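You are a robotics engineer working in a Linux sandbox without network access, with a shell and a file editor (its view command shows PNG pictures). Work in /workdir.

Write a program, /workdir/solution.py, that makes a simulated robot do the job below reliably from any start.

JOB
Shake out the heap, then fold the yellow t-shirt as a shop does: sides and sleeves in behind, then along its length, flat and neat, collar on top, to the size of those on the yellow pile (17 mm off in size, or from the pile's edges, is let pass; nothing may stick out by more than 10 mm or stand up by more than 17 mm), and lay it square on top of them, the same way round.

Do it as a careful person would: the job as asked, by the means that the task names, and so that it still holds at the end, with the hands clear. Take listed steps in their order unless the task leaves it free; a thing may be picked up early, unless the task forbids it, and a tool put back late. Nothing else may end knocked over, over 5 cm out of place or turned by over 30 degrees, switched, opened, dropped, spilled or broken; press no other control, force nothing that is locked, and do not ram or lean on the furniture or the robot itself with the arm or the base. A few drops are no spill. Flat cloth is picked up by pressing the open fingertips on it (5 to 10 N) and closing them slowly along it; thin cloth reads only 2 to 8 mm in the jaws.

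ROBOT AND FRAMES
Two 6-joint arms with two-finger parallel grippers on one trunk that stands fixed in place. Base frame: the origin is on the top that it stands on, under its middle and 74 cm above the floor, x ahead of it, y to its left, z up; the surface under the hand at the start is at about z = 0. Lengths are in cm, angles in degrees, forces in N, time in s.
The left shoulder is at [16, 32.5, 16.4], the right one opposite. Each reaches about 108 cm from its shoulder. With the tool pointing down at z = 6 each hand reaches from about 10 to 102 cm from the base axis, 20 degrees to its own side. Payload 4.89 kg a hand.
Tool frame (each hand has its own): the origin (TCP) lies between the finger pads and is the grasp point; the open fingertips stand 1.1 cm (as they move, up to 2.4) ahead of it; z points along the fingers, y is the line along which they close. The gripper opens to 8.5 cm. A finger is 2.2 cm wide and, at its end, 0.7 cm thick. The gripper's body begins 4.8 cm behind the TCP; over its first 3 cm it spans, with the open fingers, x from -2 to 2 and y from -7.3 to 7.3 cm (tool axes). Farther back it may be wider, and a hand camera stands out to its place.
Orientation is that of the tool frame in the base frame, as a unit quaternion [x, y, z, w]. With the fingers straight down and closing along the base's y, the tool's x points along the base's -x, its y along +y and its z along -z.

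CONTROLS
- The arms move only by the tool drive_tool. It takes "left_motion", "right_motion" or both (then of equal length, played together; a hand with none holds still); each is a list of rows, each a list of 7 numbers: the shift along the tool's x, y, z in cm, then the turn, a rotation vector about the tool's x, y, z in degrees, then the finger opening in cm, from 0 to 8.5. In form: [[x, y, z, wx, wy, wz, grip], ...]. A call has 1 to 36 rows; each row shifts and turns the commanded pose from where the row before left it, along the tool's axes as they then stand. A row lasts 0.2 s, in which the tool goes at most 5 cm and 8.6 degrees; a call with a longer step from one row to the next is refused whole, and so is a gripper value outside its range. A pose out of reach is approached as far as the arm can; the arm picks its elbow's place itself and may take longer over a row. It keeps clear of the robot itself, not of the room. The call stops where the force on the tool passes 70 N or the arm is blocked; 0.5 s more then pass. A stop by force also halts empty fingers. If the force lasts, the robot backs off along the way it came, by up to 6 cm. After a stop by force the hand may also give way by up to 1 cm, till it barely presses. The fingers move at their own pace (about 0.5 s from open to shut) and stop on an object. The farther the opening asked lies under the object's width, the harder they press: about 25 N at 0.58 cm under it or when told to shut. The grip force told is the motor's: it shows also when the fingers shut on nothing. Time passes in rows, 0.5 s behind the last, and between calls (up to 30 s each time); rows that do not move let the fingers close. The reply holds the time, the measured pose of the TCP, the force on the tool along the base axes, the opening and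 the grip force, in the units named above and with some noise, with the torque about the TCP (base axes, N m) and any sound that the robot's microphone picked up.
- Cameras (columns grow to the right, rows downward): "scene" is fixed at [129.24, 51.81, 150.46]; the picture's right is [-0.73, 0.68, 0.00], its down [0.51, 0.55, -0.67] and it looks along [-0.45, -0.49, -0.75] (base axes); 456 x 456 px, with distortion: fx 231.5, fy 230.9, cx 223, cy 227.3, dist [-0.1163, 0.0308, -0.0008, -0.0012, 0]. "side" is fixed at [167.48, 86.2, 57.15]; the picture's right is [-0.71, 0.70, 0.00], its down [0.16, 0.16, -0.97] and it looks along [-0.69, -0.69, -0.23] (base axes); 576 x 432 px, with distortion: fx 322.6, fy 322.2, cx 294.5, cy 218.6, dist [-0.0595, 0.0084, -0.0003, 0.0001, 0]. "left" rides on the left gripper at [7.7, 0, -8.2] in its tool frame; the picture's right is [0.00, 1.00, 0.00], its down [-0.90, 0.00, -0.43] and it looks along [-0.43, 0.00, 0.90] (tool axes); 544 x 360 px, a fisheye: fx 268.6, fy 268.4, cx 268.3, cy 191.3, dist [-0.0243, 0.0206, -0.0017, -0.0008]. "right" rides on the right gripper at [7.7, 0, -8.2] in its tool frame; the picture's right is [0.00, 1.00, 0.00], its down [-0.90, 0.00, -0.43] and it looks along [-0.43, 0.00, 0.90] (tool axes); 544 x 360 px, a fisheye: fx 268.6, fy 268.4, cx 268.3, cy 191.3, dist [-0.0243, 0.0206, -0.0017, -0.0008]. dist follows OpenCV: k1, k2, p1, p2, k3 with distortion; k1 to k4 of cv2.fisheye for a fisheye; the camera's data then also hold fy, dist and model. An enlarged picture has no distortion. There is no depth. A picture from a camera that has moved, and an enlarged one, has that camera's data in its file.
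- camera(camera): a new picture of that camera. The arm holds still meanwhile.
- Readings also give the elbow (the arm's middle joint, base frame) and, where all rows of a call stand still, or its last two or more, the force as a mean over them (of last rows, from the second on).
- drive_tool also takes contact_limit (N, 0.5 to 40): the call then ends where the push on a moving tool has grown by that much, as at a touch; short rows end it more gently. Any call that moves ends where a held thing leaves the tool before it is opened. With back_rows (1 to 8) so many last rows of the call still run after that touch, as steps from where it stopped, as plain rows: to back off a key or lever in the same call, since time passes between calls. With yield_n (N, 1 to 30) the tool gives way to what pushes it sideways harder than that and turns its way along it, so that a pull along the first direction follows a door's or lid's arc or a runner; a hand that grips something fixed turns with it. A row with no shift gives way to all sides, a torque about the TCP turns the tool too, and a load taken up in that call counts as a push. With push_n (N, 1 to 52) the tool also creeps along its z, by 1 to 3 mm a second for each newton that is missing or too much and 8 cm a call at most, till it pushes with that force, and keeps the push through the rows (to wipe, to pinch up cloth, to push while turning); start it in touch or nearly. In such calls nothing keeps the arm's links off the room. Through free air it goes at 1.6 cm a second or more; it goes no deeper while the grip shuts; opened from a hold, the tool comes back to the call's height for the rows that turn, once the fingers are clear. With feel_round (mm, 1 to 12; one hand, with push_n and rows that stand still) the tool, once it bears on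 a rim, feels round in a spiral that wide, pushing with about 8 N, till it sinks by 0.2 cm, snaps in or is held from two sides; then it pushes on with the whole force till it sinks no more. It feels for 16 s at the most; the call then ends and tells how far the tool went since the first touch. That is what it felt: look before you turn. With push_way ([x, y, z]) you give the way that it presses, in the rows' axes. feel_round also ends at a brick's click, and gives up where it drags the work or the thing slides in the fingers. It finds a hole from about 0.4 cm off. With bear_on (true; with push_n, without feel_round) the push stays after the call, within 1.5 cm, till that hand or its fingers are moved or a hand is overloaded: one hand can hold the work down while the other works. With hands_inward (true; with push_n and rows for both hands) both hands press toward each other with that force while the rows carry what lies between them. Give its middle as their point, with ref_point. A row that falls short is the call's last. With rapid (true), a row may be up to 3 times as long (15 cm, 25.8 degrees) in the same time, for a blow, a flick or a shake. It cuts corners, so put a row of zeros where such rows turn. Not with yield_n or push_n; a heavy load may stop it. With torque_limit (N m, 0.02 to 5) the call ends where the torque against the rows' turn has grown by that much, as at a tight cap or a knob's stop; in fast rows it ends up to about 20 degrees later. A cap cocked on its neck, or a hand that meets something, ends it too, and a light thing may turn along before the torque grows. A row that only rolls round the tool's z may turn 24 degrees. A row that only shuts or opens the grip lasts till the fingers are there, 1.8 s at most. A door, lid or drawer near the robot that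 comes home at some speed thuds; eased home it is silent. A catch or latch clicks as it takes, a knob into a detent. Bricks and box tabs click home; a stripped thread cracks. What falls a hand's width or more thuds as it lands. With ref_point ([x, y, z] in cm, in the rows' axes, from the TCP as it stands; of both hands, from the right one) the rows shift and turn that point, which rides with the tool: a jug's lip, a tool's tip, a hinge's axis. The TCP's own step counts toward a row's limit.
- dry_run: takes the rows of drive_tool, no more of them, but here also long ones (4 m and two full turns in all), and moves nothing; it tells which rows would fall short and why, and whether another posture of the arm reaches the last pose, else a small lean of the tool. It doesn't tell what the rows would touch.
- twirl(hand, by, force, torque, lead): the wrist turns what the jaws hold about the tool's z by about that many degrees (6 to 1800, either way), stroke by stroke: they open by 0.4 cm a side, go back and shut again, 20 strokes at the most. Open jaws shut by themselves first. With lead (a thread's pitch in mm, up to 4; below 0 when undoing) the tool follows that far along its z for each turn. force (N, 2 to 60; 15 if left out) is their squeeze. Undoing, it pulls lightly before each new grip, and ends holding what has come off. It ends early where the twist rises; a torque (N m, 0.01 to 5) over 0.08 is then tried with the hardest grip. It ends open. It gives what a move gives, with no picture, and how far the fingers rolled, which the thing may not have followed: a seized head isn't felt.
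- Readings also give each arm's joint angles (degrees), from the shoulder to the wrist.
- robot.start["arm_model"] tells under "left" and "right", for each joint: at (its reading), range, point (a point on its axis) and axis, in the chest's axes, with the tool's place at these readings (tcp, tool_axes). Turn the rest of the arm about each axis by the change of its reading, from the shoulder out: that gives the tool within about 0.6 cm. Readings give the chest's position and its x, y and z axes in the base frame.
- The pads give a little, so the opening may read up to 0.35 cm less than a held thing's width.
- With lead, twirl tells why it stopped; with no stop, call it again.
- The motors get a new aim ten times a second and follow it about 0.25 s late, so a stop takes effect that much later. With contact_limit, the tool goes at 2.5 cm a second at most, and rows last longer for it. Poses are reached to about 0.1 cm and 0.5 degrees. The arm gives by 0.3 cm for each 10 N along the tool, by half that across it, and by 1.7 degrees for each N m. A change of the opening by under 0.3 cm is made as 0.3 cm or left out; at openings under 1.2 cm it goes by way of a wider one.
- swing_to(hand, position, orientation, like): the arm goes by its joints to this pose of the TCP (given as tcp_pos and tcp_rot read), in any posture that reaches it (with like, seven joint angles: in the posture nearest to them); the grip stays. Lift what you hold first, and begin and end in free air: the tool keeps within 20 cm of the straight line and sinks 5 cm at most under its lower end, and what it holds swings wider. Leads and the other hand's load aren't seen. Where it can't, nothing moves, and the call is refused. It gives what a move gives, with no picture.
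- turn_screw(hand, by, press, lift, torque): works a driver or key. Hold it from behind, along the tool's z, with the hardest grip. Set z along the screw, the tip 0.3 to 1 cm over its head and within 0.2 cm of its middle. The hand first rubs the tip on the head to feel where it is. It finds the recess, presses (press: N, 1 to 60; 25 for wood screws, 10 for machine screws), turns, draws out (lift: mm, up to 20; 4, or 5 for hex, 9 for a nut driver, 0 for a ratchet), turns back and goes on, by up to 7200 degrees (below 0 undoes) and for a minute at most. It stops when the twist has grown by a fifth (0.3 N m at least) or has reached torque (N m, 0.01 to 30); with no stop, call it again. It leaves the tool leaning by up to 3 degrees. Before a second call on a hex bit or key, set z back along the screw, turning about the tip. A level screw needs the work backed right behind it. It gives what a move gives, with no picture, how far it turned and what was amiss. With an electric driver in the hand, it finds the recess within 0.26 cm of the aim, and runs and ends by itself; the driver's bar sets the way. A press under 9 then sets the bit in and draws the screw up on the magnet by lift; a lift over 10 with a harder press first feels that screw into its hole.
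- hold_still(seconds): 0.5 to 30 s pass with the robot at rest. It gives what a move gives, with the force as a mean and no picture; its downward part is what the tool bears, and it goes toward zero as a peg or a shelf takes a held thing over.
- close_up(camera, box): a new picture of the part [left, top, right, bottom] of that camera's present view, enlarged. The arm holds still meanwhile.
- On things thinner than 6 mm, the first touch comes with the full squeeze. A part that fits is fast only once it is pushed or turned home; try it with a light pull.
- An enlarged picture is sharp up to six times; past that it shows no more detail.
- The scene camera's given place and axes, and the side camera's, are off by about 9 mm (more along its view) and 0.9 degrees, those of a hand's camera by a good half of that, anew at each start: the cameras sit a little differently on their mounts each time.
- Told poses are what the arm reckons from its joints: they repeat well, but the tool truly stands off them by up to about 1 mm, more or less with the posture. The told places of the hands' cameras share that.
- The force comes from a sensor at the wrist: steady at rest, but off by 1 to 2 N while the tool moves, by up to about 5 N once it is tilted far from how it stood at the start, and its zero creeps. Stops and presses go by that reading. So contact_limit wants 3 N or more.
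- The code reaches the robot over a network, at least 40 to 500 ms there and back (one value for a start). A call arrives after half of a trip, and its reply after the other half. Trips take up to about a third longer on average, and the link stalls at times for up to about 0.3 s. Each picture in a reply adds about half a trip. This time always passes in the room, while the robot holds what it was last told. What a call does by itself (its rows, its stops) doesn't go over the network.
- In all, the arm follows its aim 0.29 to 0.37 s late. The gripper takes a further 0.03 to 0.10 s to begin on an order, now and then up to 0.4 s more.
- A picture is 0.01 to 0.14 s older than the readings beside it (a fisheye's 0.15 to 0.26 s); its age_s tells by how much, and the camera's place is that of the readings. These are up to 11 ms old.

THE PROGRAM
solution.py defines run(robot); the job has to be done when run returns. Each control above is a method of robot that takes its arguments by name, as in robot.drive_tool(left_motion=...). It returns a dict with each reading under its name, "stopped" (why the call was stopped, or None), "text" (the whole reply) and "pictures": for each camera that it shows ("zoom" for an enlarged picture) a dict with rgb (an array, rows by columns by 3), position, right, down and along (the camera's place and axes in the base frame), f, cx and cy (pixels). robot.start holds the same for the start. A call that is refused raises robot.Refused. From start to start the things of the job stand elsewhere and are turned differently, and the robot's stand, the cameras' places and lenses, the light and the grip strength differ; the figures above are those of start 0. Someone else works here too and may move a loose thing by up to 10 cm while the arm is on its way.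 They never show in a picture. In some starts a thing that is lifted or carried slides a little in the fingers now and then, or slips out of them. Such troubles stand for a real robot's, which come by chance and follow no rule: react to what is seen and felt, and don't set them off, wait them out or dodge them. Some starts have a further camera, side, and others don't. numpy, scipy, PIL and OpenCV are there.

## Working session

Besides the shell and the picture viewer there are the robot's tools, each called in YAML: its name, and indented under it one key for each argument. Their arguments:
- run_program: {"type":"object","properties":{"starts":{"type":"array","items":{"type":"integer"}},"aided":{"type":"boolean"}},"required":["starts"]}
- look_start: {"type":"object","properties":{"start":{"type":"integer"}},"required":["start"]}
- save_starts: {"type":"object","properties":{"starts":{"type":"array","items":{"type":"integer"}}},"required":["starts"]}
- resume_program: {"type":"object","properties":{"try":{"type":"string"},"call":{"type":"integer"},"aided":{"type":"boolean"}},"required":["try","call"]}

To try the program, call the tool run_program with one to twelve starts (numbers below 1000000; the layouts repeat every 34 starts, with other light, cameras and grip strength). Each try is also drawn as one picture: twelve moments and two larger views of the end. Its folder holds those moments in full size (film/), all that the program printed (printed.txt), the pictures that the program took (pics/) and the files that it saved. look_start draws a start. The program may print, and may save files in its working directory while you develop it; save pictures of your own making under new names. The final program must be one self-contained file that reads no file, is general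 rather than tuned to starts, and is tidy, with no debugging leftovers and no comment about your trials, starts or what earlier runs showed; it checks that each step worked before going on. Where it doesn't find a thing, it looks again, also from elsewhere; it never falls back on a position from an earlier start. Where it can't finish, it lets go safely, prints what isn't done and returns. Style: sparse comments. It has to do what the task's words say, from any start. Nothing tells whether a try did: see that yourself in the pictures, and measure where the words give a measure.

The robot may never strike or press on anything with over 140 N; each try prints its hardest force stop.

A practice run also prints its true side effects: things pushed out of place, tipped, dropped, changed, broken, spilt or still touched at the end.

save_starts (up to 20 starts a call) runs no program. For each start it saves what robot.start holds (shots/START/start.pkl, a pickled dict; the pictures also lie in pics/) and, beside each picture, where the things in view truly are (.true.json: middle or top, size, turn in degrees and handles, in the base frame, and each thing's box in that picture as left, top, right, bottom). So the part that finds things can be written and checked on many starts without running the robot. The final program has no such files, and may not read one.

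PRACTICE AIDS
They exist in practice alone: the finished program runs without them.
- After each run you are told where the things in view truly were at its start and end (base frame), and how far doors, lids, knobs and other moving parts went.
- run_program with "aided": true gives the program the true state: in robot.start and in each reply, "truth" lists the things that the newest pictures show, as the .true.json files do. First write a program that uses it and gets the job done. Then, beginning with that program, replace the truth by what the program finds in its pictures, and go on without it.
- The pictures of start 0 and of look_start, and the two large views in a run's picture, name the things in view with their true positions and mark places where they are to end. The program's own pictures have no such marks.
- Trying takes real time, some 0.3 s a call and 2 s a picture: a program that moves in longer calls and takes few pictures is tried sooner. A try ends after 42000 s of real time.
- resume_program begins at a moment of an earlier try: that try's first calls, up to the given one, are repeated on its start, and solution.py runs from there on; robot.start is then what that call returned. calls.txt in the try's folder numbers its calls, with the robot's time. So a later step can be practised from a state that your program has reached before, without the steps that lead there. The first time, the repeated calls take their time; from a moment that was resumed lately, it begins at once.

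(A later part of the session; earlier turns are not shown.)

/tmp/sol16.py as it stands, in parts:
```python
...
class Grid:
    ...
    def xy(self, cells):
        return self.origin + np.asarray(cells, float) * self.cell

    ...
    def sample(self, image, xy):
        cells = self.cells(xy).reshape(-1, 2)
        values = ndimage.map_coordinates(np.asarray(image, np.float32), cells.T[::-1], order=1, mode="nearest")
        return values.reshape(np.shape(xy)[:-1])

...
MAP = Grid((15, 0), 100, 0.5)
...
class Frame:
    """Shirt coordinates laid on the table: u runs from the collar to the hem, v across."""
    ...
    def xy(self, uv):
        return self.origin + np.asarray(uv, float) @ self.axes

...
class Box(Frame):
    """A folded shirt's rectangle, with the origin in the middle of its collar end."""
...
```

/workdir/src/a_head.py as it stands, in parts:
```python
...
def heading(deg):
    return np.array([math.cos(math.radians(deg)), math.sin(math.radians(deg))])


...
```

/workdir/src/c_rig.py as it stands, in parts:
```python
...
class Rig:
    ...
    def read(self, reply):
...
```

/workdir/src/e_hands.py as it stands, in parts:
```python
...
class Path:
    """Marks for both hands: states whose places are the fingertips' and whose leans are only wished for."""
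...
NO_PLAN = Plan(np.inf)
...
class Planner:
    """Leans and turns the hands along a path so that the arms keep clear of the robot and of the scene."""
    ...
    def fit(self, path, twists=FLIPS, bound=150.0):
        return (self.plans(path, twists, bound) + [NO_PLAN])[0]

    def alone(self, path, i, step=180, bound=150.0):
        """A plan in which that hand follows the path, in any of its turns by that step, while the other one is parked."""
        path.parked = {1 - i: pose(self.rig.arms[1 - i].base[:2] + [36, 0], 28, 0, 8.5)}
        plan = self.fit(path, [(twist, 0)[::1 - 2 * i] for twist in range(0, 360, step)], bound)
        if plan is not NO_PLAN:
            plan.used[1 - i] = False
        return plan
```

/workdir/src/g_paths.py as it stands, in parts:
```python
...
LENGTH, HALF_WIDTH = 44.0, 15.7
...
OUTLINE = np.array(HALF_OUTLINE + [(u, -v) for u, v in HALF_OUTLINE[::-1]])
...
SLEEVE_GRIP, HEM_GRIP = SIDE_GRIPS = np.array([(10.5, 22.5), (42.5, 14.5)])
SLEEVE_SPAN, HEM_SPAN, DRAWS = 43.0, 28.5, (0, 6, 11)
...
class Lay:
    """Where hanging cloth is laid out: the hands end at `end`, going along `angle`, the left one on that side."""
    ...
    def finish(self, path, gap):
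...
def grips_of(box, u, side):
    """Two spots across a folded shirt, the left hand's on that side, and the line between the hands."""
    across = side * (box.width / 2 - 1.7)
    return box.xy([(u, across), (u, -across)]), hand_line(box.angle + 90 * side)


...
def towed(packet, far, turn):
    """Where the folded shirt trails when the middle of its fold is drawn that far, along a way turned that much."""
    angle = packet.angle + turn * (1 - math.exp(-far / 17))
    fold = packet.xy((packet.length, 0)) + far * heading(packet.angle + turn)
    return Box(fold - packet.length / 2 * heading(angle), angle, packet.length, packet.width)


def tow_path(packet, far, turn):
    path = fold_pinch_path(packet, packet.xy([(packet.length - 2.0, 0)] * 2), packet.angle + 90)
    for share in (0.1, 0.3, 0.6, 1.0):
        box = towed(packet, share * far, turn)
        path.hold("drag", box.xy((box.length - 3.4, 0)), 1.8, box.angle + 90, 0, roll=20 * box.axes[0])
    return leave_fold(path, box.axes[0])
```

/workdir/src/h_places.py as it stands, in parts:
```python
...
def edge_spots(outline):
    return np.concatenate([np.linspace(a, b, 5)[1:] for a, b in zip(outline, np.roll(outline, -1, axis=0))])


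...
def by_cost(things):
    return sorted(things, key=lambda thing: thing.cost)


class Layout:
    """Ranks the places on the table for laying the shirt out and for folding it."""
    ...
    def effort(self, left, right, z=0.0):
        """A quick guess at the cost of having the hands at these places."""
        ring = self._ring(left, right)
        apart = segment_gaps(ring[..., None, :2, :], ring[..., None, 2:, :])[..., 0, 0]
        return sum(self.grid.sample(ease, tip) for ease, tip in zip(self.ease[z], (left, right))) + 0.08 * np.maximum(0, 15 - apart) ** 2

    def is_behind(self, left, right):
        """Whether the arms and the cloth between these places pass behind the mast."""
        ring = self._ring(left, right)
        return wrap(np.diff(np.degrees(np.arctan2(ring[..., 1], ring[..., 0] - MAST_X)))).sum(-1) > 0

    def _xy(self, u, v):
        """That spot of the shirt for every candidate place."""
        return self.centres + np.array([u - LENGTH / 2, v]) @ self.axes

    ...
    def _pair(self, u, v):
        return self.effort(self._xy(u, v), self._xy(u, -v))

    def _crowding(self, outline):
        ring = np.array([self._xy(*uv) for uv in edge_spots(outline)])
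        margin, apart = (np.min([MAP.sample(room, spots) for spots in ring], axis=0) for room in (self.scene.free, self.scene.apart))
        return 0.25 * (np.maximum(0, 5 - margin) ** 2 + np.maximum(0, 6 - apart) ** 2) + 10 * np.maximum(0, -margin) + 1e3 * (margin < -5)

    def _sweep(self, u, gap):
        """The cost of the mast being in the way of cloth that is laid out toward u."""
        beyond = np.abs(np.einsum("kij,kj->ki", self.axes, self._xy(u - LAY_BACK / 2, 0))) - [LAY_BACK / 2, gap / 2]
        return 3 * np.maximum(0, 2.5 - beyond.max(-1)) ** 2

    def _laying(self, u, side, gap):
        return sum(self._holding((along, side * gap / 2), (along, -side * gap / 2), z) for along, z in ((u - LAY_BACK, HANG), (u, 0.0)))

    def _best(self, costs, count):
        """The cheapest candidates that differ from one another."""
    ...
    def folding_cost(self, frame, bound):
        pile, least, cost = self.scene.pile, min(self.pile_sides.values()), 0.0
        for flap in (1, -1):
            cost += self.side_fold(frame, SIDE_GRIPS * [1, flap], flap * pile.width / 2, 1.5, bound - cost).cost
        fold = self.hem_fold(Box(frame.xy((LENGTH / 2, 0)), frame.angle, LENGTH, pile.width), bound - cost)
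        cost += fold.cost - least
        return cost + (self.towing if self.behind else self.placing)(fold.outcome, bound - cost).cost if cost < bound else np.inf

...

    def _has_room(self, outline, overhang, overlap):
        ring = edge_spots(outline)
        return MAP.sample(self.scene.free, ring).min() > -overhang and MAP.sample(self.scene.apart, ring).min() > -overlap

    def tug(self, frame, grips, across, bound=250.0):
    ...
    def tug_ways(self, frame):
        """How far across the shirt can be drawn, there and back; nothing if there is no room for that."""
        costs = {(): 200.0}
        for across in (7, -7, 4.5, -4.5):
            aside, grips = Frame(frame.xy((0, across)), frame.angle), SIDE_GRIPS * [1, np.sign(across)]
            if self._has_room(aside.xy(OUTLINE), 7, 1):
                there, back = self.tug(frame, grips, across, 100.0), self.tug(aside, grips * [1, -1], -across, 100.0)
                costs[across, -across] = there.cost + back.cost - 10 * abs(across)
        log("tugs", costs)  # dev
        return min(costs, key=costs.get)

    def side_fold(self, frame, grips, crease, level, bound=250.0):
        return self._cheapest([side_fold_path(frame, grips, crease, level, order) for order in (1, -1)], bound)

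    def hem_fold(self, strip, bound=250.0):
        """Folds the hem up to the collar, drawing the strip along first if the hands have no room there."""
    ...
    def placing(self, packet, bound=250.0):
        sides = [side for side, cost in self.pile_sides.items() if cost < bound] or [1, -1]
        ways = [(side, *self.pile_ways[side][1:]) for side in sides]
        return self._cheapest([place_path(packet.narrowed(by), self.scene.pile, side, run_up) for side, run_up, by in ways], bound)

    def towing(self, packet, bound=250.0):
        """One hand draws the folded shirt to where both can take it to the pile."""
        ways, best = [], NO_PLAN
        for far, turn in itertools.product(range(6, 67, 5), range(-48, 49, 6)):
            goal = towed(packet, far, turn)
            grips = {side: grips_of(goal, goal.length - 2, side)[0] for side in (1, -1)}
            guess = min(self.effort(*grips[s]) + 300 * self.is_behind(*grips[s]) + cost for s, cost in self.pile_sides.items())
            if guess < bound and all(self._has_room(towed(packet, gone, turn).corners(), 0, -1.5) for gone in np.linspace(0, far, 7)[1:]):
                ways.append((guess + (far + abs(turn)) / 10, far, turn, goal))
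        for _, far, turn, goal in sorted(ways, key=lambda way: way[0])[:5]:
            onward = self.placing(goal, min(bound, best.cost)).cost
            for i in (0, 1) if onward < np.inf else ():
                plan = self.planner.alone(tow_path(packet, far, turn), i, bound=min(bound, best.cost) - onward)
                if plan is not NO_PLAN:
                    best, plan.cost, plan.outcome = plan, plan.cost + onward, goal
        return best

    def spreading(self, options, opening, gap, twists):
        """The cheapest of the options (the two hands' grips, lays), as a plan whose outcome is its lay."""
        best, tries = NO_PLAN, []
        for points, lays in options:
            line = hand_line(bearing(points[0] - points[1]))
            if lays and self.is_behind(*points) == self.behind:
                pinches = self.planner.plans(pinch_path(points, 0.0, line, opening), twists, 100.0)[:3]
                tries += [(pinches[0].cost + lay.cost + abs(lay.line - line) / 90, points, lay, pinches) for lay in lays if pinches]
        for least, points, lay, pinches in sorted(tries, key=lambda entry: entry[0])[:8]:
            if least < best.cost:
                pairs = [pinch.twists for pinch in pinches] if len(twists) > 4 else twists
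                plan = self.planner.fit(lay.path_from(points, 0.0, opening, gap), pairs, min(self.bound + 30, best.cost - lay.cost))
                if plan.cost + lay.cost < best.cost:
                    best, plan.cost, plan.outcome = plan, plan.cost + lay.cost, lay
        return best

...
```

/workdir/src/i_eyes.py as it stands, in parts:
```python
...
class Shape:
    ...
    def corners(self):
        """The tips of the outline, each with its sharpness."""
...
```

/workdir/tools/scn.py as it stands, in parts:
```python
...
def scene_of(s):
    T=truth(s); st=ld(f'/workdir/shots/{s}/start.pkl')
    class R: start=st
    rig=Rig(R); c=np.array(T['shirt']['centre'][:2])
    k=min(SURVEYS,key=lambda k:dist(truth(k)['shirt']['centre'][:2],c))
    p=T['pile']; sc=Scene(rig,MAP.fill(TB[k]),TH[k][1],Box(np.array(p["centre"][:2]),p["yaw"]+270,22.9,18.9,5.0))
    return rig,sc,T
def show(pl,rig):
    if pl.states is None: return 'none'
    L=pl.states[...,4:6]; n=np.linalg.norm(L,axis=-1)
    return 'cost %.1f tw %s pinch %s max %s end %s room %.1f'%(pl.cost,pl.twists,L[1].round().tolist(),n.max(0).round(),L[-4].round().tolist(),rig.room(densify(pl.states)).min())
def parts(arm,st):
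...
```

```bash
        log("tow", round(plan.cost, 1), plan.outcome.origin.round(1), round(plan.outcome.angle, 1), plan["pinch"].round(1).tolist(), plan["drag"][-1].round(1).tolist())  # dev
        if not self.hands.pinch(plan, -box.axes[0], 0.45):
            return self.see_folded(box)
        self.hands.move(plan["drag"], step=2.0)
        self.hands.withdraw(plan)
        return self.see_folded(plan.outcome, 0.0)

    def stack(self, box):
        """Lifts the folded shirt and lays it on the pile."""
        self.follow_pile(MAP.fill(box.corners(1.5)))
        bites = [0.15, 0.45, 0.55]
        for _ in range(6):
            plan = self.within_reach(self.layout.placing, box)
            if plan is NO_PLAN:
                box = self.tow(box)
                continue
            log("stack", box.origin.round(1), np.round([box.angle, box.length, box.width], 1), round(plan.cost, 1), plan["pinch"].round(1).tolist(), plan["lay"][-1].round(1).tolist())  # dev
            if self.hands.pinch(plan, -box.axes[0], bites.pop() if bites else 0.15):
                return self.hands.lay_on_pile(plan, self.scene.pile.axes[0])
            box = self.see_folded(box)
        raise Trouble("the folded shirt cannot be picked up")

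    def see_top(self):
        pile = self.scene.pile
        return Top(self.look_at_pile(pile.centre, pile.top + 2), pile, self.eyes.table)

    def set_down(self):
        """Lays out on the open table what hangs from a hand, and lets go."""
        hanging, plan = self.hands.holding() & (self.rig.state[:, 2] > 9), NO_PLAN
        if hanging.any() and self.layout:
            plan = self.layout.setting_down(hanging.argmax(), self.rig.state[hanging.argmax(), :2])
        if plan is NO_PLAN:
            return self.hands.let_go()
        log("set down", hanging, self.rig.state.round(1).tolist(), plan.outcome.end.round(), round(bearing(plan.outcome.way)))  # dev
        self.expect(plan.outcome, 20)
        self.hands.approach(plan)
        self.hands.lay_down(plan)

    def clear_pile(self):
        """Takes the shirt off the pile if it lies there."""
        for _ in range(4):
            budget()  # dev
            top = self.see_top()
            log("clear pile", top.covered)  # dev
            if top.covered < 0.3:
                return
            plan = self.layout.trailing(top.grips(), top.pile.top + 0.5)
            log("off the pile", round(plan.cost, 1), plan["pinch"].round(1).tolist(), plan.outcome.end.round())  # dev
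            if self.hands.pinch(plan):
                self.expect(plan.outcome, 20)
                self.hands.lay_out(plan)
        raise Trouble("the shirt cannot be taken off the pile")

    def attempt(self):
        self.done = 1
        shape, frame = self.draw_sleeves_out(*self.spread())
        self.done = 2
        box = self.fold_hem(self.fold_sides(shape, frame))
        self.done = 3
        self.stack(box)
        top = self.see_top()
        snap(self.rig, at(self.scene.pile.centre, 7), 17, "end")  # dev
        keep("pilebox", vars(self.scene.pile))  # dev
        if not top.neat():
            raise Trouble("the shirt does not lie neatly on the pile")

    def do(self):
        self.find()
        self.layout = Layout(Planner(self.rig, self.scene))
        for tried in range(ATTEMPTS):
            try:
                if tried:
                    self.radius = 31.0
                    self.set_down()
                    self.clear_pile()
                return self.attempt()
            except Trouble as trouble:
                log("AGAIN", trouble)  # dev
                if tried == ATTEMPTS - 1:
                    raise
                print("Beginning again:", trouble)


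def run(robot):
    setup(robot)  # dev
    job = Job(robot)
    try:
        job.do()
    except Budget:  # dev
        log("BUDGET")  # dev
    except (Trouble, robot.Refused) as trouble:
        log("TROUBLE", trouble)  # dev
        print(f"Stopped: {trouble}. Not done: {', '.join(STEPS[job.done:])}.")
        try:
            job.set_down()
        except Trouble:
            job.hands.let_go()
EOF
python - <<'EOF'
def sub(f, a, b, n=1):
    s=open(f).read(); assert s.count(a)>=1, (f,a); assert n==0 or s.count(a)==n, (f,a,s.count(a)); open(f,'w').write(s.replace(a,b))
sub('src/k_job.py','''"laying it neatly on the pile"]
''','''"laying it neatly on the pile"]
ATTEMPTS = 6
EDGE_LOSS = 0.5  # an outline comes out this much smaller than the cloth
''')
f='src/i_eyes.py'
sub(f,'''self.pile.red + [1.0, 0])''','''self.pile.red + [1.3, 0])''')
sub(f,'''self.shape.jut(self.pile) < 2.2 and''','''self.shape.jut(self.pile) < 1.9 and''')
sub(f,'''        self.summit = spots[inner][np.argsort(heights)[-8]]  # dev
        self.raised = spots[inner][heights > 0.3]
''','''        self.raised = spots[inner][heights > 0.3]
''')
sub(f,'''        """Pairs of spots far apart on what lies there."""
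        reaches = [self.raised @ heading(self.pile.angle + turn) for turn in (40, -40, 90, 0)]
        return [self.raised[[reach.argmin(), reach.argmax()]] for reach in reaches if np.ptp(reach) > 11]
''','''        """Spots well within what lies there."""
        goals = self.raised.mean(0) + np.array([(0, 0), (4, 0), (-4, 0), (0, 4), (0, -4)])
        return self.raised[cKDTree(self.raised).query(goals)[1]]
''')
EOF
grep -n "cKDTree" src/*.py; tools/build.sh
cat > /tmp/lay2.py <<'EOF'
exec(open('/workdir/tools/scn.py').read())
log=lambda *a:print(*a,flush=True)
for s in map(int,sys.argv[1:]):
    rig,sc,T=scene_of(s); t=time.time(); print('==',s)
    try: L=Layout(Planner(rig,sc))
    except Trouble as e: print(e)
    print('time',time.time()-t,flush=True)
EOF
head -20 tools/lib.py; export OMP_NUM_THREADS=1; (python /tmp/lay2.py 0 2 28 > /tmp/o1.txt 2>&1 &  python /tmp/lay2.py 12 32 > /tmp/o2.txt 2>&1; wait); cat /tmp/o1.txt /tmp/o2.txt
```

```text
src/a_head.py:9:from scipy.spatial import cKDTree
src/i_eyes.py:288:        return self.raised[cKDTree(self.raised).query(goals)[1]]
import glob,pickle,re,sys,os,json,time
for _f in sorted(glob.glob('/workdir/src/[a-y]_*.py')): exec(compile(open(_f).read(),_f,'exec'))
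def ld(f): return pickle.load(open(f,'rb'))
def log(*a): print(*a)
def keep(*a): pass
np.set_printoptions(linewidth=200,suppress=True,precision=2)
def grid(tiles,cols,path='/workdir/view/g.png'):
    h=max(t.shape[0] for t in tiles);w=max(t.shape[1] for t in tiles);out=[]
    for t in tiles:
        if t.ndim==2: t=np.dstack([t]*3)
        o=np.zeros((h,w,3),'u1');o[:t.shape[0],:t.shape[1]]=t;out.append(o)
    while len(out)%cols: out.append(np.zeros((h,w,3),'u1'))
    cv2.imwrite(path,np.vstack([np.hstack(out[i:i+cols]) for i in range(0,len(out),cols)])[...,::-1])
def label(t,s,y=14,c=(255,0,0)):
    t=np.ascontiguousarray(t); cv2.putText(t,str(s),(3,y),0,0.5,c,1,cv2.LINE_AA); return t
class Stub:
    def __init__(s,state): s.state=state; s.arms=ARMS
ARMS=[Arm(ld('/workdir/shots/2/start.pkl'),h) for h in HANDS]
def mkview(d,errors=None):
    i=HANDS.index(d['cam']); v=View(d['pic'],i); v.hide(*blockers(ARMS,d['state'],i))
== 0
layout False 120.0 {1: (np.float64(9.55260794643932), 6.0, 0.0), -1: (np.float64(3.6171797117769735), 6.0, 0.0)} 
  folding {1: [([59.0, 17.0], 30, 1, np.float64(26.3)), ([25.0, 17.0], 90, 1, np.float64(33.4)), ([54.0, 12.0], 30, 1, np.float64(97.2))], -1: [([16.0, 5.0], 180, -1, np.float64(27.3)), ([25.0, -17.0], -120, -1, np.float64(29.5)), ([18.0, -22.0], -120, -1, np.float64(55.1))]} 
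  opening [([11.0, 3.0], 165, -1, np.float64(3.9)), ([13.0, 1.0], 150, -1, np.float64(4.9)), ([56.0, -8.0], -45, 1, np.float64(5.5)), ([11.0, -6.0], -165, -1, np.float64(5.7)), ([61.0, -3.0], -45, 1, np.float64(6.7)), ([66.0, 2.0], -45, 1, np.float64(7.4)), ([38.0, 21.0], 75, 1, np.float64(9.5)), ([12.0, -2.0], 135, -1, np.float64(9.5)), ([21.0, -9.0], -150, -1, np.float64(9.6)), ([29.0, 19.0], 105, -1, np.float64(11.9)), ([38.0, 12.0], 60, 1, np.float64(19.2)), ([51.0, -13.0], -45, 1, np.float64(30.3)), ([28.0, 20.0], 90, -1, np.float64(31.5)), ([31.0, -14.0], -75, 1, np.float64(60.2))] 
  lines [([54.0, 8.0], 30, 1, np.float64(0.0)), ([57.0, 16.0], 30, 1, np.float64(0.0)), ([59.0, 13.0], 30, 1, np.float64(0.0)), ([64.0, 18.0], 30, 1, np.float64(0.0)), ([67.0, 26.0], 30, 1, np.float64(0.0)), ([68.0, 23.0], 45, 1, np.float64(0.0)), ([73.0, 28.0], 45, 1, np.float64(0.0)), ([58.0, 13.0], 45, 1, np.float64(0.0)), ([64.0, 16.0], 15, 1, np.float64(0.0)), ([63.0, 18.0], 45, 1, np.float64(0.1)), ([54.0, 8.0], 30, 1, np.float64(0.1)), ([29.0, -11.0], -135, 1, np.float64(0.4)), ([56.0, 4.0], -15, 1, np.float64(0.7)), ([43.0, -16.0], -45, 1, np.float64(0.9)), ([24.0, -16.0], -135, 1, np.float64(1.1)), ([6.0, 21.0], 150, 1, np.float64(5.9))]
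time 79.92786931991577
== 2
layout False 120.0 {1: (np.float64(16.62014518168608), 6.0, 0.0), -1: (np.float64(104.1165224754372), 3.0, 4.0)} 
  folding {1: [([57.0, -2.0], 0, 1, np.float64(8.3)), ([54.0, -15.0], -15, 1, np.float64(11.2))], -1: [([38.0, -27.0], -90, -1, np.float64(18.1)), ([28.0, 11.0], 105, -1, np.float64(26.7)), ([23.0, -16.0], -105, -1, np.float64(41.0)), ([25.0, -24.0], -105, -1, np.float64(58.7))]} 
  opening [([35.0, -24.0], -90, 1, np.float64(4.9)), ([36.0, 11.0], 75, -1, np.float64(5.8)), ([36.0, 16.0], 75, 1, np.float64(6.0)), ([60.0, -10.0], 0, 1, np.float64(7.0)), ([21.0, 6.0], 150, -1, np.float64(7.0)), ([34.0, -21.0], -105, -1, np.float64(7.9)), ([38.0, 7.0], 60, 1, np.float64(8.4)), ([30.0, -20.0], -90, 1, np.float64(10.7)), ([37.0, -29.0], -105, -1, np.float64(11.7)), ([41.0, -17.0], -60, 1, np.float64(19.0)), ([14.0, 32.0], 120, -1, np.float64(20.7)), ([29.0, -26.0], -105, -1, np.float64(22.3)), ([36.0, -7.0], -60, 1, np.float64(28.2))] 
  lines [([51.0, -22.0], -60, 1, np.float64(0.0)), ([51.0, -23.0], -45, 1, np.float64(0.0)), ([51.0, -23.0], -45, 1, np.float64(0.0)), ([54.0, -9.0], -30, 1, np.float64(0.0)), ([36.0, -26.0], -75, 1, np.float64(0.1)), ([57.0, -18.0], 0, 1, np.float64(0.1)), ([56.0, -18.0], -15, 1, np.float64(0.1)), ([54.0, -9.0], -30, 1, np.float64(0.1)), ([38.0, -24.0], -60, 1, np.float64(0.2)), ([32.0, 17.0], 90, 1, np.float64(0.3)), ([47.0, -20.0], 0, 1, np.float64(0.3)), ([29.0, 19.0], 120, 1, np.float64(0.6)), ([19.0, 11.0], 135, 1, np.float64(1.1)), ([54.0, -7.0], 15, 1, np.float64(1.3)), ([57.0, -20.0], 0, 1, np.float64(2.0)), ([47.0, -20.0], 0, 1, np.float64(4.2))]
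time 54.84059810638428
== 28
layout False 300.0 {1: (np.float64(10.479603565989088), 6.0, 0.0), -1: (np.float64(14.076786817048376), 6.0, 0.0)} 
  folding {1: [([30.0, -1.0], -75, 1, np.float64(180.2)), ([30.0, -4.0], -60, 1, np.float64(275.9))], -1: [([30.0, -1.0], -75, -1, np.float64(169.6)), ([30.0, -4.0], -60, -1, np.float64(258.1))]} 
  opening [([-8.0, 3.0], -90, -1, np.float64(78.1)), ([7.0, 1.0], -105, -1, np.float64(93.2)), ([-1.0, 41.0], 135, -1, np.float64(97.2)), ([8.0, 1.0], -150, -1, np.float64(130.9)), ([19.0, 26.0], 105, 1, np.float64(133.8)), ([-9.0, 1.0], -75, -1, np.float64(139.0)), ([8.0, 1.0], -150, 1, np.float64(148.0)), ([32.0, 9.0], -30, -1, np.float64(149.0)), ([19.0, 26.0], 105, -1, np.float64(159.6)), ([5.0, 0.0], -90, -1, np.float64(206.4)), ([11.0, -8.0], -165, -1, np.float64(252.9)), ([11.0, 2.0], -165, -1, np.float64(271.0)), ([11.0, 8.0], 150, -1, np.float64(275.8)), ([11.0, 2.0], -165, 1, np.float64(289.6)), ([8.0, -9.0], -150, -1, np.float64(298.1)), ([8.0, -9.0], -150, 1, np.float64(324.5))] 
  lines [([-24.0, 20.0], 180, 1, np.float64(0.3)), ([-17.0, 20.0], 180, 1, np.float64(0.3)), ([-32.0, 20.0], 180, 1, np.float64(0.3)), ([34.0, 12.0], -15, 1, np.float64(0.8)), ([19.0, 14.0], -15, 1, np.float64(0.8)), ([27.0, 20.0], 0, 1, np.float64(0.9)), ([32.0, -20.0], -90, 1, np.float64(1.1)), ([32.0, 20.0], 90, 1, np.float64(1.1)), ([-27.0, 36.0], 150, 1, np.float64(1.2)), ([32.0, 12.0], 90, 1, np.float64(1.3)), ([32.0, 27.0], 90, 1, np.float64(1.6)), ([32.0, 4.0], 90, 1, np.float64(1.7)), ([36.0, 12.0], -15, 1, np.float64(4.1)), ([-4.0, 24.0], 150, 1, np.float64(4.8)), ([27.0, 20.0], 0, 1, np.float64(6.3)), ([-16.0, 26.0], 165, 1, np.float64(7.6))]
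time 147.98696875572205
== 12
there is no room to fold the shirt
time 130.45291757583618
== 32
layout False 300.0 {1: (np.float64(7.012419134403197), 6.0, 0.0), -1: (np.float64(23.6741060349052), 6.0, 0.0)} 
  folding {1: [([32.0, 1.0], -75, 1, np.float64(228.1)), ([27.0, -4.0], -75, 1, np.float64(231.6))], -1: [([27.0, -4.0], -75, -1, np.float64(217.4)), ([32.0, 1.0], -75, -1, np.float64(221.2))]} 
  opening [([-5.0, 3.0], -90, -1, np.float64(83.3)), ([7.0, 1.0], -105, -1, np.float64(93.3)), ([-1.0, 41.0], 135, -1, np.float64(97.2)), ([19.0, 26.0], 105, 1, np.float64(131.4)), ([25.0, 20.0], 90, 1, np.float64(144.8)), ([25.0, 20.0], 90, -1, np.float64(152.7)), ([19.0, 26.0], 105, -1, np.float64(156.4)), ([32.0, 9.0], -30, -1, np.float64(157.2)), ([-7.0, 1.0], -75, -1, np.float64(162.2)), ([5.0, 0.0], -90, -1, np.float64(206.4)), ([11.0, 8.0], 150, -1, np.float64(207.5)), ([9.0, -3.0], -135, -1, np.float64(238.6)), ([9.0, -1.0], -135, 1, np.float64(245.8)), ([9.0, 9.0], -165, -1, np.float64(271.2)), ([11.0, -4.0], -150, -1, np.float64(316.1))] 
  lines [([-24.0, 20.0], 180, 1, np.float64(0.3)), ([-32.0, 20.0], 180, 1, np.float64(0.3)), ([-17.0, 20.0], 180, 1, np.float64(0.5)), ([34.0, 12.0], -15, 1, np.float64(0.8)), ([19.0, 14.0], -15, 1, np.float64(0.8)), ([27.0, 20.0], 0, 1, np.float64(0.9)), ([-27.0, 36.0], 150, 1, np.float64(1.2)), ([24.0, 6.0], -30, 1, np.float64(1.5)), ([34.0, 12.0], -15, 1, np.float64(3.9)), ([24.0, 6.0], -30, 1, np.float64(4.3)), ([-4.0, 24.0], 150, 1, np.float64(5.0)), ([27.0, 20.0], 0, 1, np.float64(6.3)), ([20.0, 20.0], 0, 1, np.float64(7.3)), ([-16.0, 26.0], 165, 1, np.float64(7.6)), ([-10.0, 20.0], 180, 1, np.float64(8.9))]
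time 154.86183071136475
```

```bash
cd /workdir; export OMP_NUM_THREADS=1; cat > /tmp/c1.py <<'EOF'
exec(open('/workdir/tools/scn.py').read())
Layout._folding_zone=lambda s:{1:[],-1:[]}; Layout._opening_places=lambda s,x:[]; Layout._line_places=lambda s,x:[]
Layout.behind=True; Layout.bound=300
for s in map(int,sys.argv[1:]):
  rig,sc,T=scene_of(s); L=Layout(Planner(rig,sc))
  for c in ((-30,22.5),(-30,15)):
    F=Frame(np.array(c)-22*heading(330),330)
    lay=L.planner.fit(Lay(F.xy((HEM_GRIP[0]-1.3,0)),F.angle,1,0).finish(Path(),HEM_SPAN),bound=200).cost
    fold=L.hem_fold(Box(F.xy((22,0)),F.angle,44,18.9)); packet=fold.outcome
    print(s,c,'lay',lay,'hem',fold.cost,packet.centre)
    ways=[]
    for far, turn in itertools.product(range(6, 67, 5), range(-48, 49, 6)):
        goal = towed(packet, far, turn)
        grips = {side: grips_of(goal, goal.length - 2, side)[0] for side in (1, -1)}
        guess = min(L.effort(*grips[q]) + 300 * L.is_behind(*grips[q]) + cost for q, cost in L.pile_sides.items())
        room=[min(MAP.sample(sc.apart,edge_spots(towed(packet, gone, turn).corners())).min() for gone in np.linspace(0, far, 7)[1:])][0]
        if guess<300 and room>-1: ways.append((guess,far,turn,room,goal))
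    for g,far,turn,room,goal in sorted(ways,key=lambda w:w[0])[:10]:
        print('  ',round(g,1),far,turn,'room %.1f'%room,goal.centre,'placing',L.placing(goal).cost,'tow',L.planner.alone(tow_path(packet,far,turn),0).cost,flush=True)
EOF
(python /tmp/c1.py 12 > /tmp/o1.txt 2>&1 &  python /tmp/c1.py 15 20 > /tmp/o2.txt 2>&1; wait); cat /tmp/o1.txt /tmp/o2.txt
```

```text
layout True 300 {1: (np.float64(2.319156013613667), 6.0, 0.0), -1: (np.float64(3.4995792396362306), 6.0, 0.0)} 
  folding {1: [], -1: []} 
  opening [] 
  lines []
12 (-30, 22.5) lay 7.713033127348848 hem 11.663846487390462 [-38.96  27.68]
   2.4 66 30 room 1.7 [25.54 22.22] placing 2.8920416940987512 tow 2.3291655488535232
   3.0 61 30 room 1.8 [20.54 22.26] placing 3.9392933396549608 tow 2.6556196552840325
   3.2 56 30 room 1.8 [15.54 22.32] placing 7.5039733853488 tow 2.6035481719318323
   3.3 46 -36 room 2.7 [-15.56  -9.94] placing inf tow inf
   3.4 51 24 room 1.6 [10.35 18.17] placing 16.971581227090855 tow 1.4250576651741143
   3.5 46 -30 room -0.5 [-12.22  -8.28] placing inf tow inf
   3.6 51 18 room -1.0 [ 9.71 13.99] placing 29.44376350811985 tow 0.8278920065044958
   3.6 56 -30 room -0.5 [ -7.07 -16.85] placing 7.651529903231427 tow inf
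   3.7 46 -42 room 5.7 [-19.05 -11.23] placing inf tow inf
   3.7 56 -36 room 2.8 [-11.3  -18.98] placing 6.9139819491520615 tow inf
12 (-30, 15) lay 11.887508895012349 hem 3.923466171096655 [-38.96  20.18]
   2.5 66 36 room 2.0 [25.23 20.48] placing 2.936587738502488 tow 1.2790706339112146
   3.0 61 36 room 2.3 [20.25 20.  ] placing 3.850315784588621 tow 1.350174381157466
   3.1 66 42 room 1.4 [24.31 26.17] placing 3.9503583461915466 tow 2.5742058656143727
   3.2 51 30 room -0.7 [10.55 14.89] placing 25.702864091682514 tow 0.6804298164495455
   3.2 56 36 room 2.3 [15.27 19.55] placing 5.6853584622854205 tow 1.3953016581481292
   3.2 61 42 room 1.2 [19.41 25.19] placing 7.600420527246074 tow 2.694181212829963
   3.5 41 -36 room 5.3 [-17.73 -12.94] placing inf tow inf
   3.5 41 -30 room 2.7 [-14.83 -11.52] placing inf tow inf
   3.6 51 36 room 2.5 [10.29 19.11] placing 9.677030946955497 tow 1.3783662703737116
   3.7 36 -36 room 5.8 [-19.96  -8.47] placing inf tow inf
layout True 300 {1: (np.float64(1.9662203338564377), 6.0, 0.0), -1: (np.float64(1.6968985117885582), 6.0, 0.0)} 
  folding {1: [], -1: []} 
  opening [] 
  lines []
15 (-30, 22.5) lay 7.709635286155366 hem 11.666554745245689 [-38.96  27.68]
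   2.0 66 24 room 3.2 [25.25 16.46] placing 2.420685852542814 tow 1.3049324936348732
   2.0 61 18 room -0.6 [19.47 11.83] placing 24.504774650150303 tow 0.7415025032139748
   2.0 66 30 room 1.7 [25.54 22.22] placing 2.5305668852759213 tow 2.3279267670783135
   2.1 61 24 room 2.8 [20.28 17.02] placing 2.7186025192094796 tow 1.318763752400441
   2.2 56 18 room 0.4 [14.59 12.9 ] placing 4.526166004997471 tow 0.7831845765971226
   2.7 61 30 room 1.8 [20.54 22.26] placing 3.608672018181832 tow 2.654487194216651
   2.8 56 24 room 3.6 [15.32 17.58] placing 3.601076159457455 tow 1.4497943477535136
   2.9 56 30 room 1.8 [15.54 22.32] placing 6.796771174896946 tow 2.602778245699381
   3.0 46 -36 room 2.7 [-15.56  -9.94] placing inf tow inf
   3.0 51 24 room 3.7 [10.35 18.17] placing 5.422891733773936 tow 1.4251741648606668
15 (-30, 15) lay 11.887911965421443 hem 3.9226478188214937 [-38.96  20.18]
   2.0 66 30 room -0.1 [25.54 14.72] placing 2.465610212320298 tow 0.6128767270158093
   2.1 61 30 room -0.6 [20.54 14.76] placing 2.5990192506595875 tow 0.6756717373448559
   2.2 66 36 room 2.8 [25.23 20.48] placing 2.575006259323344 tow 1.277603994303754
   2.7 56 30 room -0.3 [15.54 14.82] placing 3.3662200318434623 tow 0.685071435735765
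   2.7 61 36 room 2.3 [20.25 20.  ] placing 3.4962265934460195 tow 1.349061840439582
   2.7 66 42 room 1.4 [24.31 26.17] placing 3.595500828867221 tow 2.5731389546975842
   2.8 51 30 room -0.2 [10.55 14.89] placing 4.129722801109251 tow 0.6813138270935661
   2.9 56 36 room 2.3 [15.27 19.55] placing 5.323102106252244 tow 1.397299689682911
   2.9 61 42 room 1.2 [19.41 25.19] placing 7.2586395486007715 tow 2.6926615055061487
   3.1 41 -36 room 5.3 [-17.73 -12.94] placing inf tow inf
layout True 300 {1: (np.float64(7.117284040560032), 6.0, 0.0), -1: (np.float64(5.96193460359157), 6.0, 0.0)} 
  folding {1: [], -1: []} 
  opening [] 
  lines []
20 (-30, 22.5) lay 7.72164103017899 hem 11.670793399443761 [-38.96  27.68]
   7.2 66 30 room 1.7 [25.54 22.22] placing 7.680540124916384 tow 2.3329276983208067
   7.8 61 30 room 1.5 [20.54 22.26] placing 8.633893227977433 tow 2.6579957240033916
   8.0 56 24 room -1.0 [15.32 17.58] placing 10.804180805963405 tow 1.4540603004884214
   8.0 56 30 room 1.4 [15.54 22.32] placing 11.95265597576608 tow 2.6068903566066806
   8.1 46 -36 room 2.7 [-15.56  -9.94] placing inf tow inf
   8.2 51 24 room -0.7 [10.35 18.17] placing 47.79529445240741 tow 1.4270273393574364
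   8.3 46 -30 room -0.5 [-12.22  -8.28] placing inf tow inf
   8.4 56 -30 room -0.5 [ -7.07 -16.85] placing 26.68371653683448 tow inf
   8.5 46 -42 room 5.7 [-19.05 -11.23] placing inf tow inf
   8.5 56 -36 room 2.8 [-11.3  -18.98] placing 42.62120616412851 tow inf
20 (-30, 15) lay 11.888479450808575 hem 3.923508772249458 [-38.96  20.18]
   7.3 66 36 room 1.6 [25.23 20.48] placing 7.71296102037927 tow 1.2803155715381307
   7.8 61 36 room 2.0 [20.25 20.  ] placing 8.544095609435342 tow 1.352925742237318
   7.9 66 42 room 1.0 [24.31 26.17] placing 8.709762184435258 tow 2.5762040390181085
   8.0 56 36 room 1.1 [15.27 19.55] placing 10.275192150138874 tow 1.4003265126409155
   8.0 61 42 room 1.1 [19.41 25.19] placing 12.351399288321078 tow 2.6980604847271024
   8.3 41 -36 room 5.3 [-17.73 -12.94] placing inf tow inf
   8.3 41 -30 room 2.7 [-14.83 -11.52] placing inf tow inf
   8.4 51 36 room 1.9 [10.29 19.11] placing 13.43373504177033 tow 1.3790908933084491
   8.5 36 -36 room 5.8 [-19.96  -8.47] placing inf tow inf
   8.6 36 -42 room 8.1 [-22.55  -9.38] placing inf tow inf
```

```bash
cd /workdir; export OMP_NUM_THREADS=1; cat > /tmp/c2.py <<'EOF'
exec(open('/workdir/tools/scn.py').read())
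Layout._folding_zone=lambda s:{1:[],-1:[]}; Layout._opening_places=lambda s,x:[]; Layout._line_places=lambda s,x:[]
Layout.behind=True; Layout.bound=300; Layout.tries=30
s=int(sys.argv[1]); rig,sc,T=scene_of(s); self=L=Layout(Planner(rig,sc))
side=1
pile, crowding = self.scene.pile, self._crowding(OUTLINE - [[2, 0]] * (OUTLINE[:, :1] < 5))
laying=self._laying(HEM_GRIP[0], side, HEM_SPAN); sweep=self._sweep(HEM_GRIP[0], HEM_SPAN)
costs = crowding + laying+sweep
for flap in (1, -1):
    spots = [[self._xy(u, flap * across) for u, across in (grip, (grip[0], pile.width - grip[1]))] for grip in SIDE_GRIPS]
    costs += np.minimum(*(sum(self.effort(*pair) for pair in zip(*spots[::order])) for order in (1, -1)))
costs += np.min([self._pair(LENGTH - 1, 7.7 * s) + self._pair(3 + draw, 7.7 * s) + 5 * draw for s in (1, -1) for draw in DRAWS], axis=0)
for c in ((-30,22.5),(-30,15)):
    k=np.argmin(np.linalg.norm(L.centres-c,axis=1)+np.abs(L.angles-330)); print(c,costs[k],crowding[k],laying[k],sweep[k])
    F=Frame(L._xy(0,0)[k],330); t=time.time(); print('folding',L.folding_cost(F,280),time.time()-t)
for k in L._best(costs,30):
    F=Frame(L._xy(0,0)[k],L.angles[k])
    print(L.centres[k],L.angles[k],'%.0f crowd %.0f laying %.0f sweep %.0f'%(costs[k],crowding[k],laying[k],sweep[k]),'lay %.0f'%L.planner.fit(Lay(F.xy((HEM_GRIP[0]-1.3,0)),F.angle,1,0).finish(Path(),HEM_SPAN),bound=200).cost,flush=True)
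EOF
python /tmp/c2.py 12
```

```text
layout True 300 {1: (np.float64(2.319156013613667), 6.0, 0.0), -1: (np.float64(3.4995792396362306), 6.0, 0.0)} 
  folding {1: [], -1: []} 
  opening [] 
  lines []
(-30, 22.5) 19.63380670035258 0.002576822880655527 7.25517201423645 0.0
folding 56.45274259048114 25.92270040512085
(-30, 15) 26.96339499950409 9.974848747253418 5.530288100242615 0.0
folding inf 12.89406132698059
[-30.  20.] 330 18 crowd 1 laying 7 sweep 0 lay 6
[-35.   17.5] 15 19 crowd 5 laying 7 sweep 0 lay 99
[-35.  25.] 345 23 crowd 1 laying 9 sweep 0 lay 9
[-25.  15.] 240 25 crowd 1 laying 20 sweep 0 lay inf
[-40.   22.5] 30 34 crowd 23 laying 4 sweep 0 lay inf
[-35.  15.] 225 36 crowd 5 laying 23 sweep 0 lay inf
[-25.  25.] 330 36 crowd 0 laying 21 sweep 0 lay 17
[-22.5   7.5] 255 44 crowd 25 laying 15 sweep 0 lay inf
[-30.   12.5] 150 46 crowd 5 laying 34 sweep 0 lay inf
[-30.   12.5] 330 49 crowd 33 laying 5 sweep 0 lay 39
[-35.   12.5] 300 60 crowd 9 laying 36 sweep 0 lay inf
[-30.  30.] 345 69 crowd 5 laying 15 sweep 0 lay inf
[-30.  10.] 240 69 crowd 46 laying 20 sweep 0 lay 28
[-37.5  17.5] 345 78 crowd 64 laying 6 sweep 0 lay 4
[-40.   22.5] 210 79 crowd 19 laying 54 sweep 0 lay inf
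[-17.5  25. ] 315 80 crowd 5 laying 31 sweep 0 lay 33
[-22.5  17.5] 315 83 crowd 9 laying 12 sweep 0 lay 41
[-37.5  15. ] 75 87 crowd 42 laying 10 sweep 0 lay inf
[-32.5   5. ] 300 90 crowd 56 laying 9 sweep 0 lay inf
[-30.  20.] 240 102 crowd 0 laying 95 sweep 0 lay inf
[-32.5   5. ] 150 102 crowd 57 laying 29 sweep 0 lay inf
[-42.5  20. ] 135 104 crowd 49 laying 46 sweep 0 lay 44
[-25.  20.] 135 106 crowd 7 laying 92 sweep 0 lay inf
[-37.5  20. ] 300 111 crowd 1 laying 102 sweep 0 lay inf
[-35.  20.] 120 112 crowd 10 laying 93 sweep 0 lay inf
[-30.   22.5] 300 113 crowd 0 laying 102 sweep 0 lay 12
[-32.5  10. ] 0 115 crowd 70 laying 15 sweep 0 lay 43
[-30.  10.] 270 117 crowd 62 laying 46 sweep 0 lay 16
[-35.   27.5] 285 117 crowd 3 laying 102 sweep 0 lay inf
[-25.    7.5] 120 120 crowd 53 laying 55 sweep 0 lay inf
```

```bash
cd /workdir; export OMP_NUM_THREADS=1; cat > /tmp/c3.py <<'EOF'
exec(open('/workdir/tools/scn.py').read())
Layout._folding_zone=lambda s:{1:[],-1:[]}; Layout._opening_places=lambda s,x:[]; Layout._line_places=lambda s,x:[]
Layout.behind=True; Layout.bound=300; Layout.tries=30
s=int(sys.argv[1]); rig,sc,T=scene_of(s); self=L=Layout(Planner(rig,sc))
for c,a in eval(sys.argv[2]):
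    F=Frame(np.array(c)-22*heading(a),a)
    lay=L.planner.fit(Lay(F.xy((HEM_GRIP[0]-1.3,0)),F.angle,1,0).finish(Path(),HEM_SPAN),bound=200).cost
    fold=L.hem_fold(Box(F.xy((22,0)),F.angle,44,18.9))
    print(c,a,'lay %.0f'%lay,'sides',*[round(L.side_fold(F,SIDE_GRIPS*[1,f],f*9.45,1.5,200).cost,0) for f in (1,-1)],'hem %.0f'%fold.cost,'tow',L.towing(fold.outcome).cost if fold.outcome else None,flush=True)
EOF
(python /tmp/c3.py 12 "[((-30,20),330),((-30,15),330),((-35,25),345),((-25,25),330),((-27.5,20),330)]" > /tmp/o1.txt 2>&1 & python /tmp/c3.py 12 "[((-30,22.5),330),((-30,17.5),330),((-32.5,22.5),330),((-32.5,20),330),((-32.5,22.5),345)]" > /tmp/o2.txt 2>&1; wait); cat /tmp/o1.txt /tmp/o2.txt | grep -v "^ \|^layout"
```

```text
(-30, 20) 330 lay 6 sides 10.0 16.0 hem 8 tow inf
(-30, 15) 330 lay 12 sides 16.0 14.0 hem 4 tow inf
(-35, 25) 345 lay 9 sides inf 11.0 hem inf tow None
(-25, 25) 330 lay 17 sides 51.0 inf hem inf tow None
(-27.5, 20) 330 lay 11 sides 9.0 23.0 hem 12 tow 6.03239493540471
(-30, 22.5) 330 lay 8 sides 9.0 20.0 hem 12 tow 18.39663889226497
(-30, 17.5) 330 lay 4 sides 12.0 14.0 hem 6 tow inf
(-32.5, 22.5) 330 lay 8 sides 10.0 15.0 hem 9 tow inf
(-32.5, 20) 330 lay 6 sides 12.0 12.0 hem 7 tow inf
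(-32.5, 22.5) 345 lay 9 sides 24.0 11.0 hem inf tow None
```

```bash
cd /workdir; export OMP_NUM_THREADS=1; python - <<'EOF'
def sub(f, a, b, n=1):
    s=open(f).read(); assert s.count(a)>=1, (f,a); assert n==0 or s.count(a)==n, (f,a,s.count(a)); open(f,'w').write(s.replace(a,b))
f='src/h_places.py'
s=open(f).read(); a=s.index('    def towing('); b=s.index('    def spreading(')
s=s[:a]+'''    def towing(self, packet, bound=250.0):
        """One hand draws the folded shirt to where both can take it to the pile."""
        ways, best = [], NO_PLAN
        for far, turn in itertools.product(range(6, 70, 6), range(-48, 49, 3)):
            goal, passed = towed(packet, far, turn), [towed(packet, gone, turn).corners() for gone in np.linspace(0, far, 7)[1:]]
            grips = {side: grips_of(goal, goal.length - 2, side)[0] for side in (1, -1)}
            guess = min(self.effort(*grips[s]) + 300 * self.is_behind(*grips[s]) + cost for s, cost in self.pile_sides.items())
            overhang, overlap = self._trespass(*passed)
            if guess < bound and overhang < 0.5 and overlap < 0:
                extra = far / 20 + abs(turn) / 10 + 2 * max(0, overlap + 3.5) ** 2
                ways.append((guess + extra, extra, far, turn, goal))
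        for guess, extra, far, turn, goal in sorted(ways, key=lambda way: way[0])[:20]:
            if guess + 3 < best.cost:
                plan = by_cost(self.planner.alone(tow_path(packet, far, turn), i, bound=60) for i in (0, 1))[0]
                cost = plan.cost + extra + (self.placing(goal, min(bound, best.cost)).cost if plan is not NO_PLAN else 0)
                if cost < min(bound, best.cost):
                    best, plan.cost, plan.outcome = plan, cost, goal
        return best

'''+s[b:]
open(f,'w').write(s)
sub(f,'''    def _has_room(self, outline, overhang, overlap):
        ring = edge_spots(outline)
        return MAP.sample(self.scene.free, ring).min() > -overhang and MAP.sample(self.scene.apart, ring).min() > -overlap
''','''    def _trespass(self, *outlines):
        """How far these outlines go beyond the free part of the table, and how far into what stands on it."""
        spots = np.concatenate([edge_spots(outline) for outline in outlines])
        return np.array([-MAP.sample(room, spots).min() for room in (self.scene.free, self.scene.apart)])
''')
sub(f,'''            if self._has_room(aside.xy(OUTLINE), 7, 1):''','''            if (self._trespass(aside.xy(OUTLINE)) < [7, 1]).all():''')
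EOF
(time python /tmp/c3.py 12 "[((-30,20),330),((-30,15),330),((-27.5,20),330)]" > /tmp/o1.txt 2>&1 & python /tmp/c3.py 20 "[((-30,22.5),330),((-30,17.5),330),((-32.5,22.5),330),((-32.5,20),330)]" > /tmp/o2.txt 2>&1; wait); cat /tmp/o1.txt /tmp/o2.txt | grep -v "^ \|^layout"
```

```text
(-30, 20) 330 lay 6 sides 10.0 16.0 hem 8 tow 16.583561975328948
(-30, 15) 330 lay 12 sides 16.0 14.0 hem 4 tow 14.660598753076847
(-27.5, 20) 330 lay 11 sides 9.0 23.0 hem 12 tow 18.047324612399745
(-30, 22.5) 330 lay 8 sides 9.0 20.0 hem 12 tow 78.9237533732031
(-30, 17.5) 330 lay 4 sides 12.0 14.0 hem 6 tow 19.817247773752918
(-32.5, 22.5) 330 lay 8 sides 10.0 15.0 hem 9 tow 108.62499433656933
(-32.5, 20) 330 lay 6 sides 12.0 12.0 hem 7 tow 48.79859678427739
real	1m57.796s
user	1m50.358s
sys	0m3.115s
```

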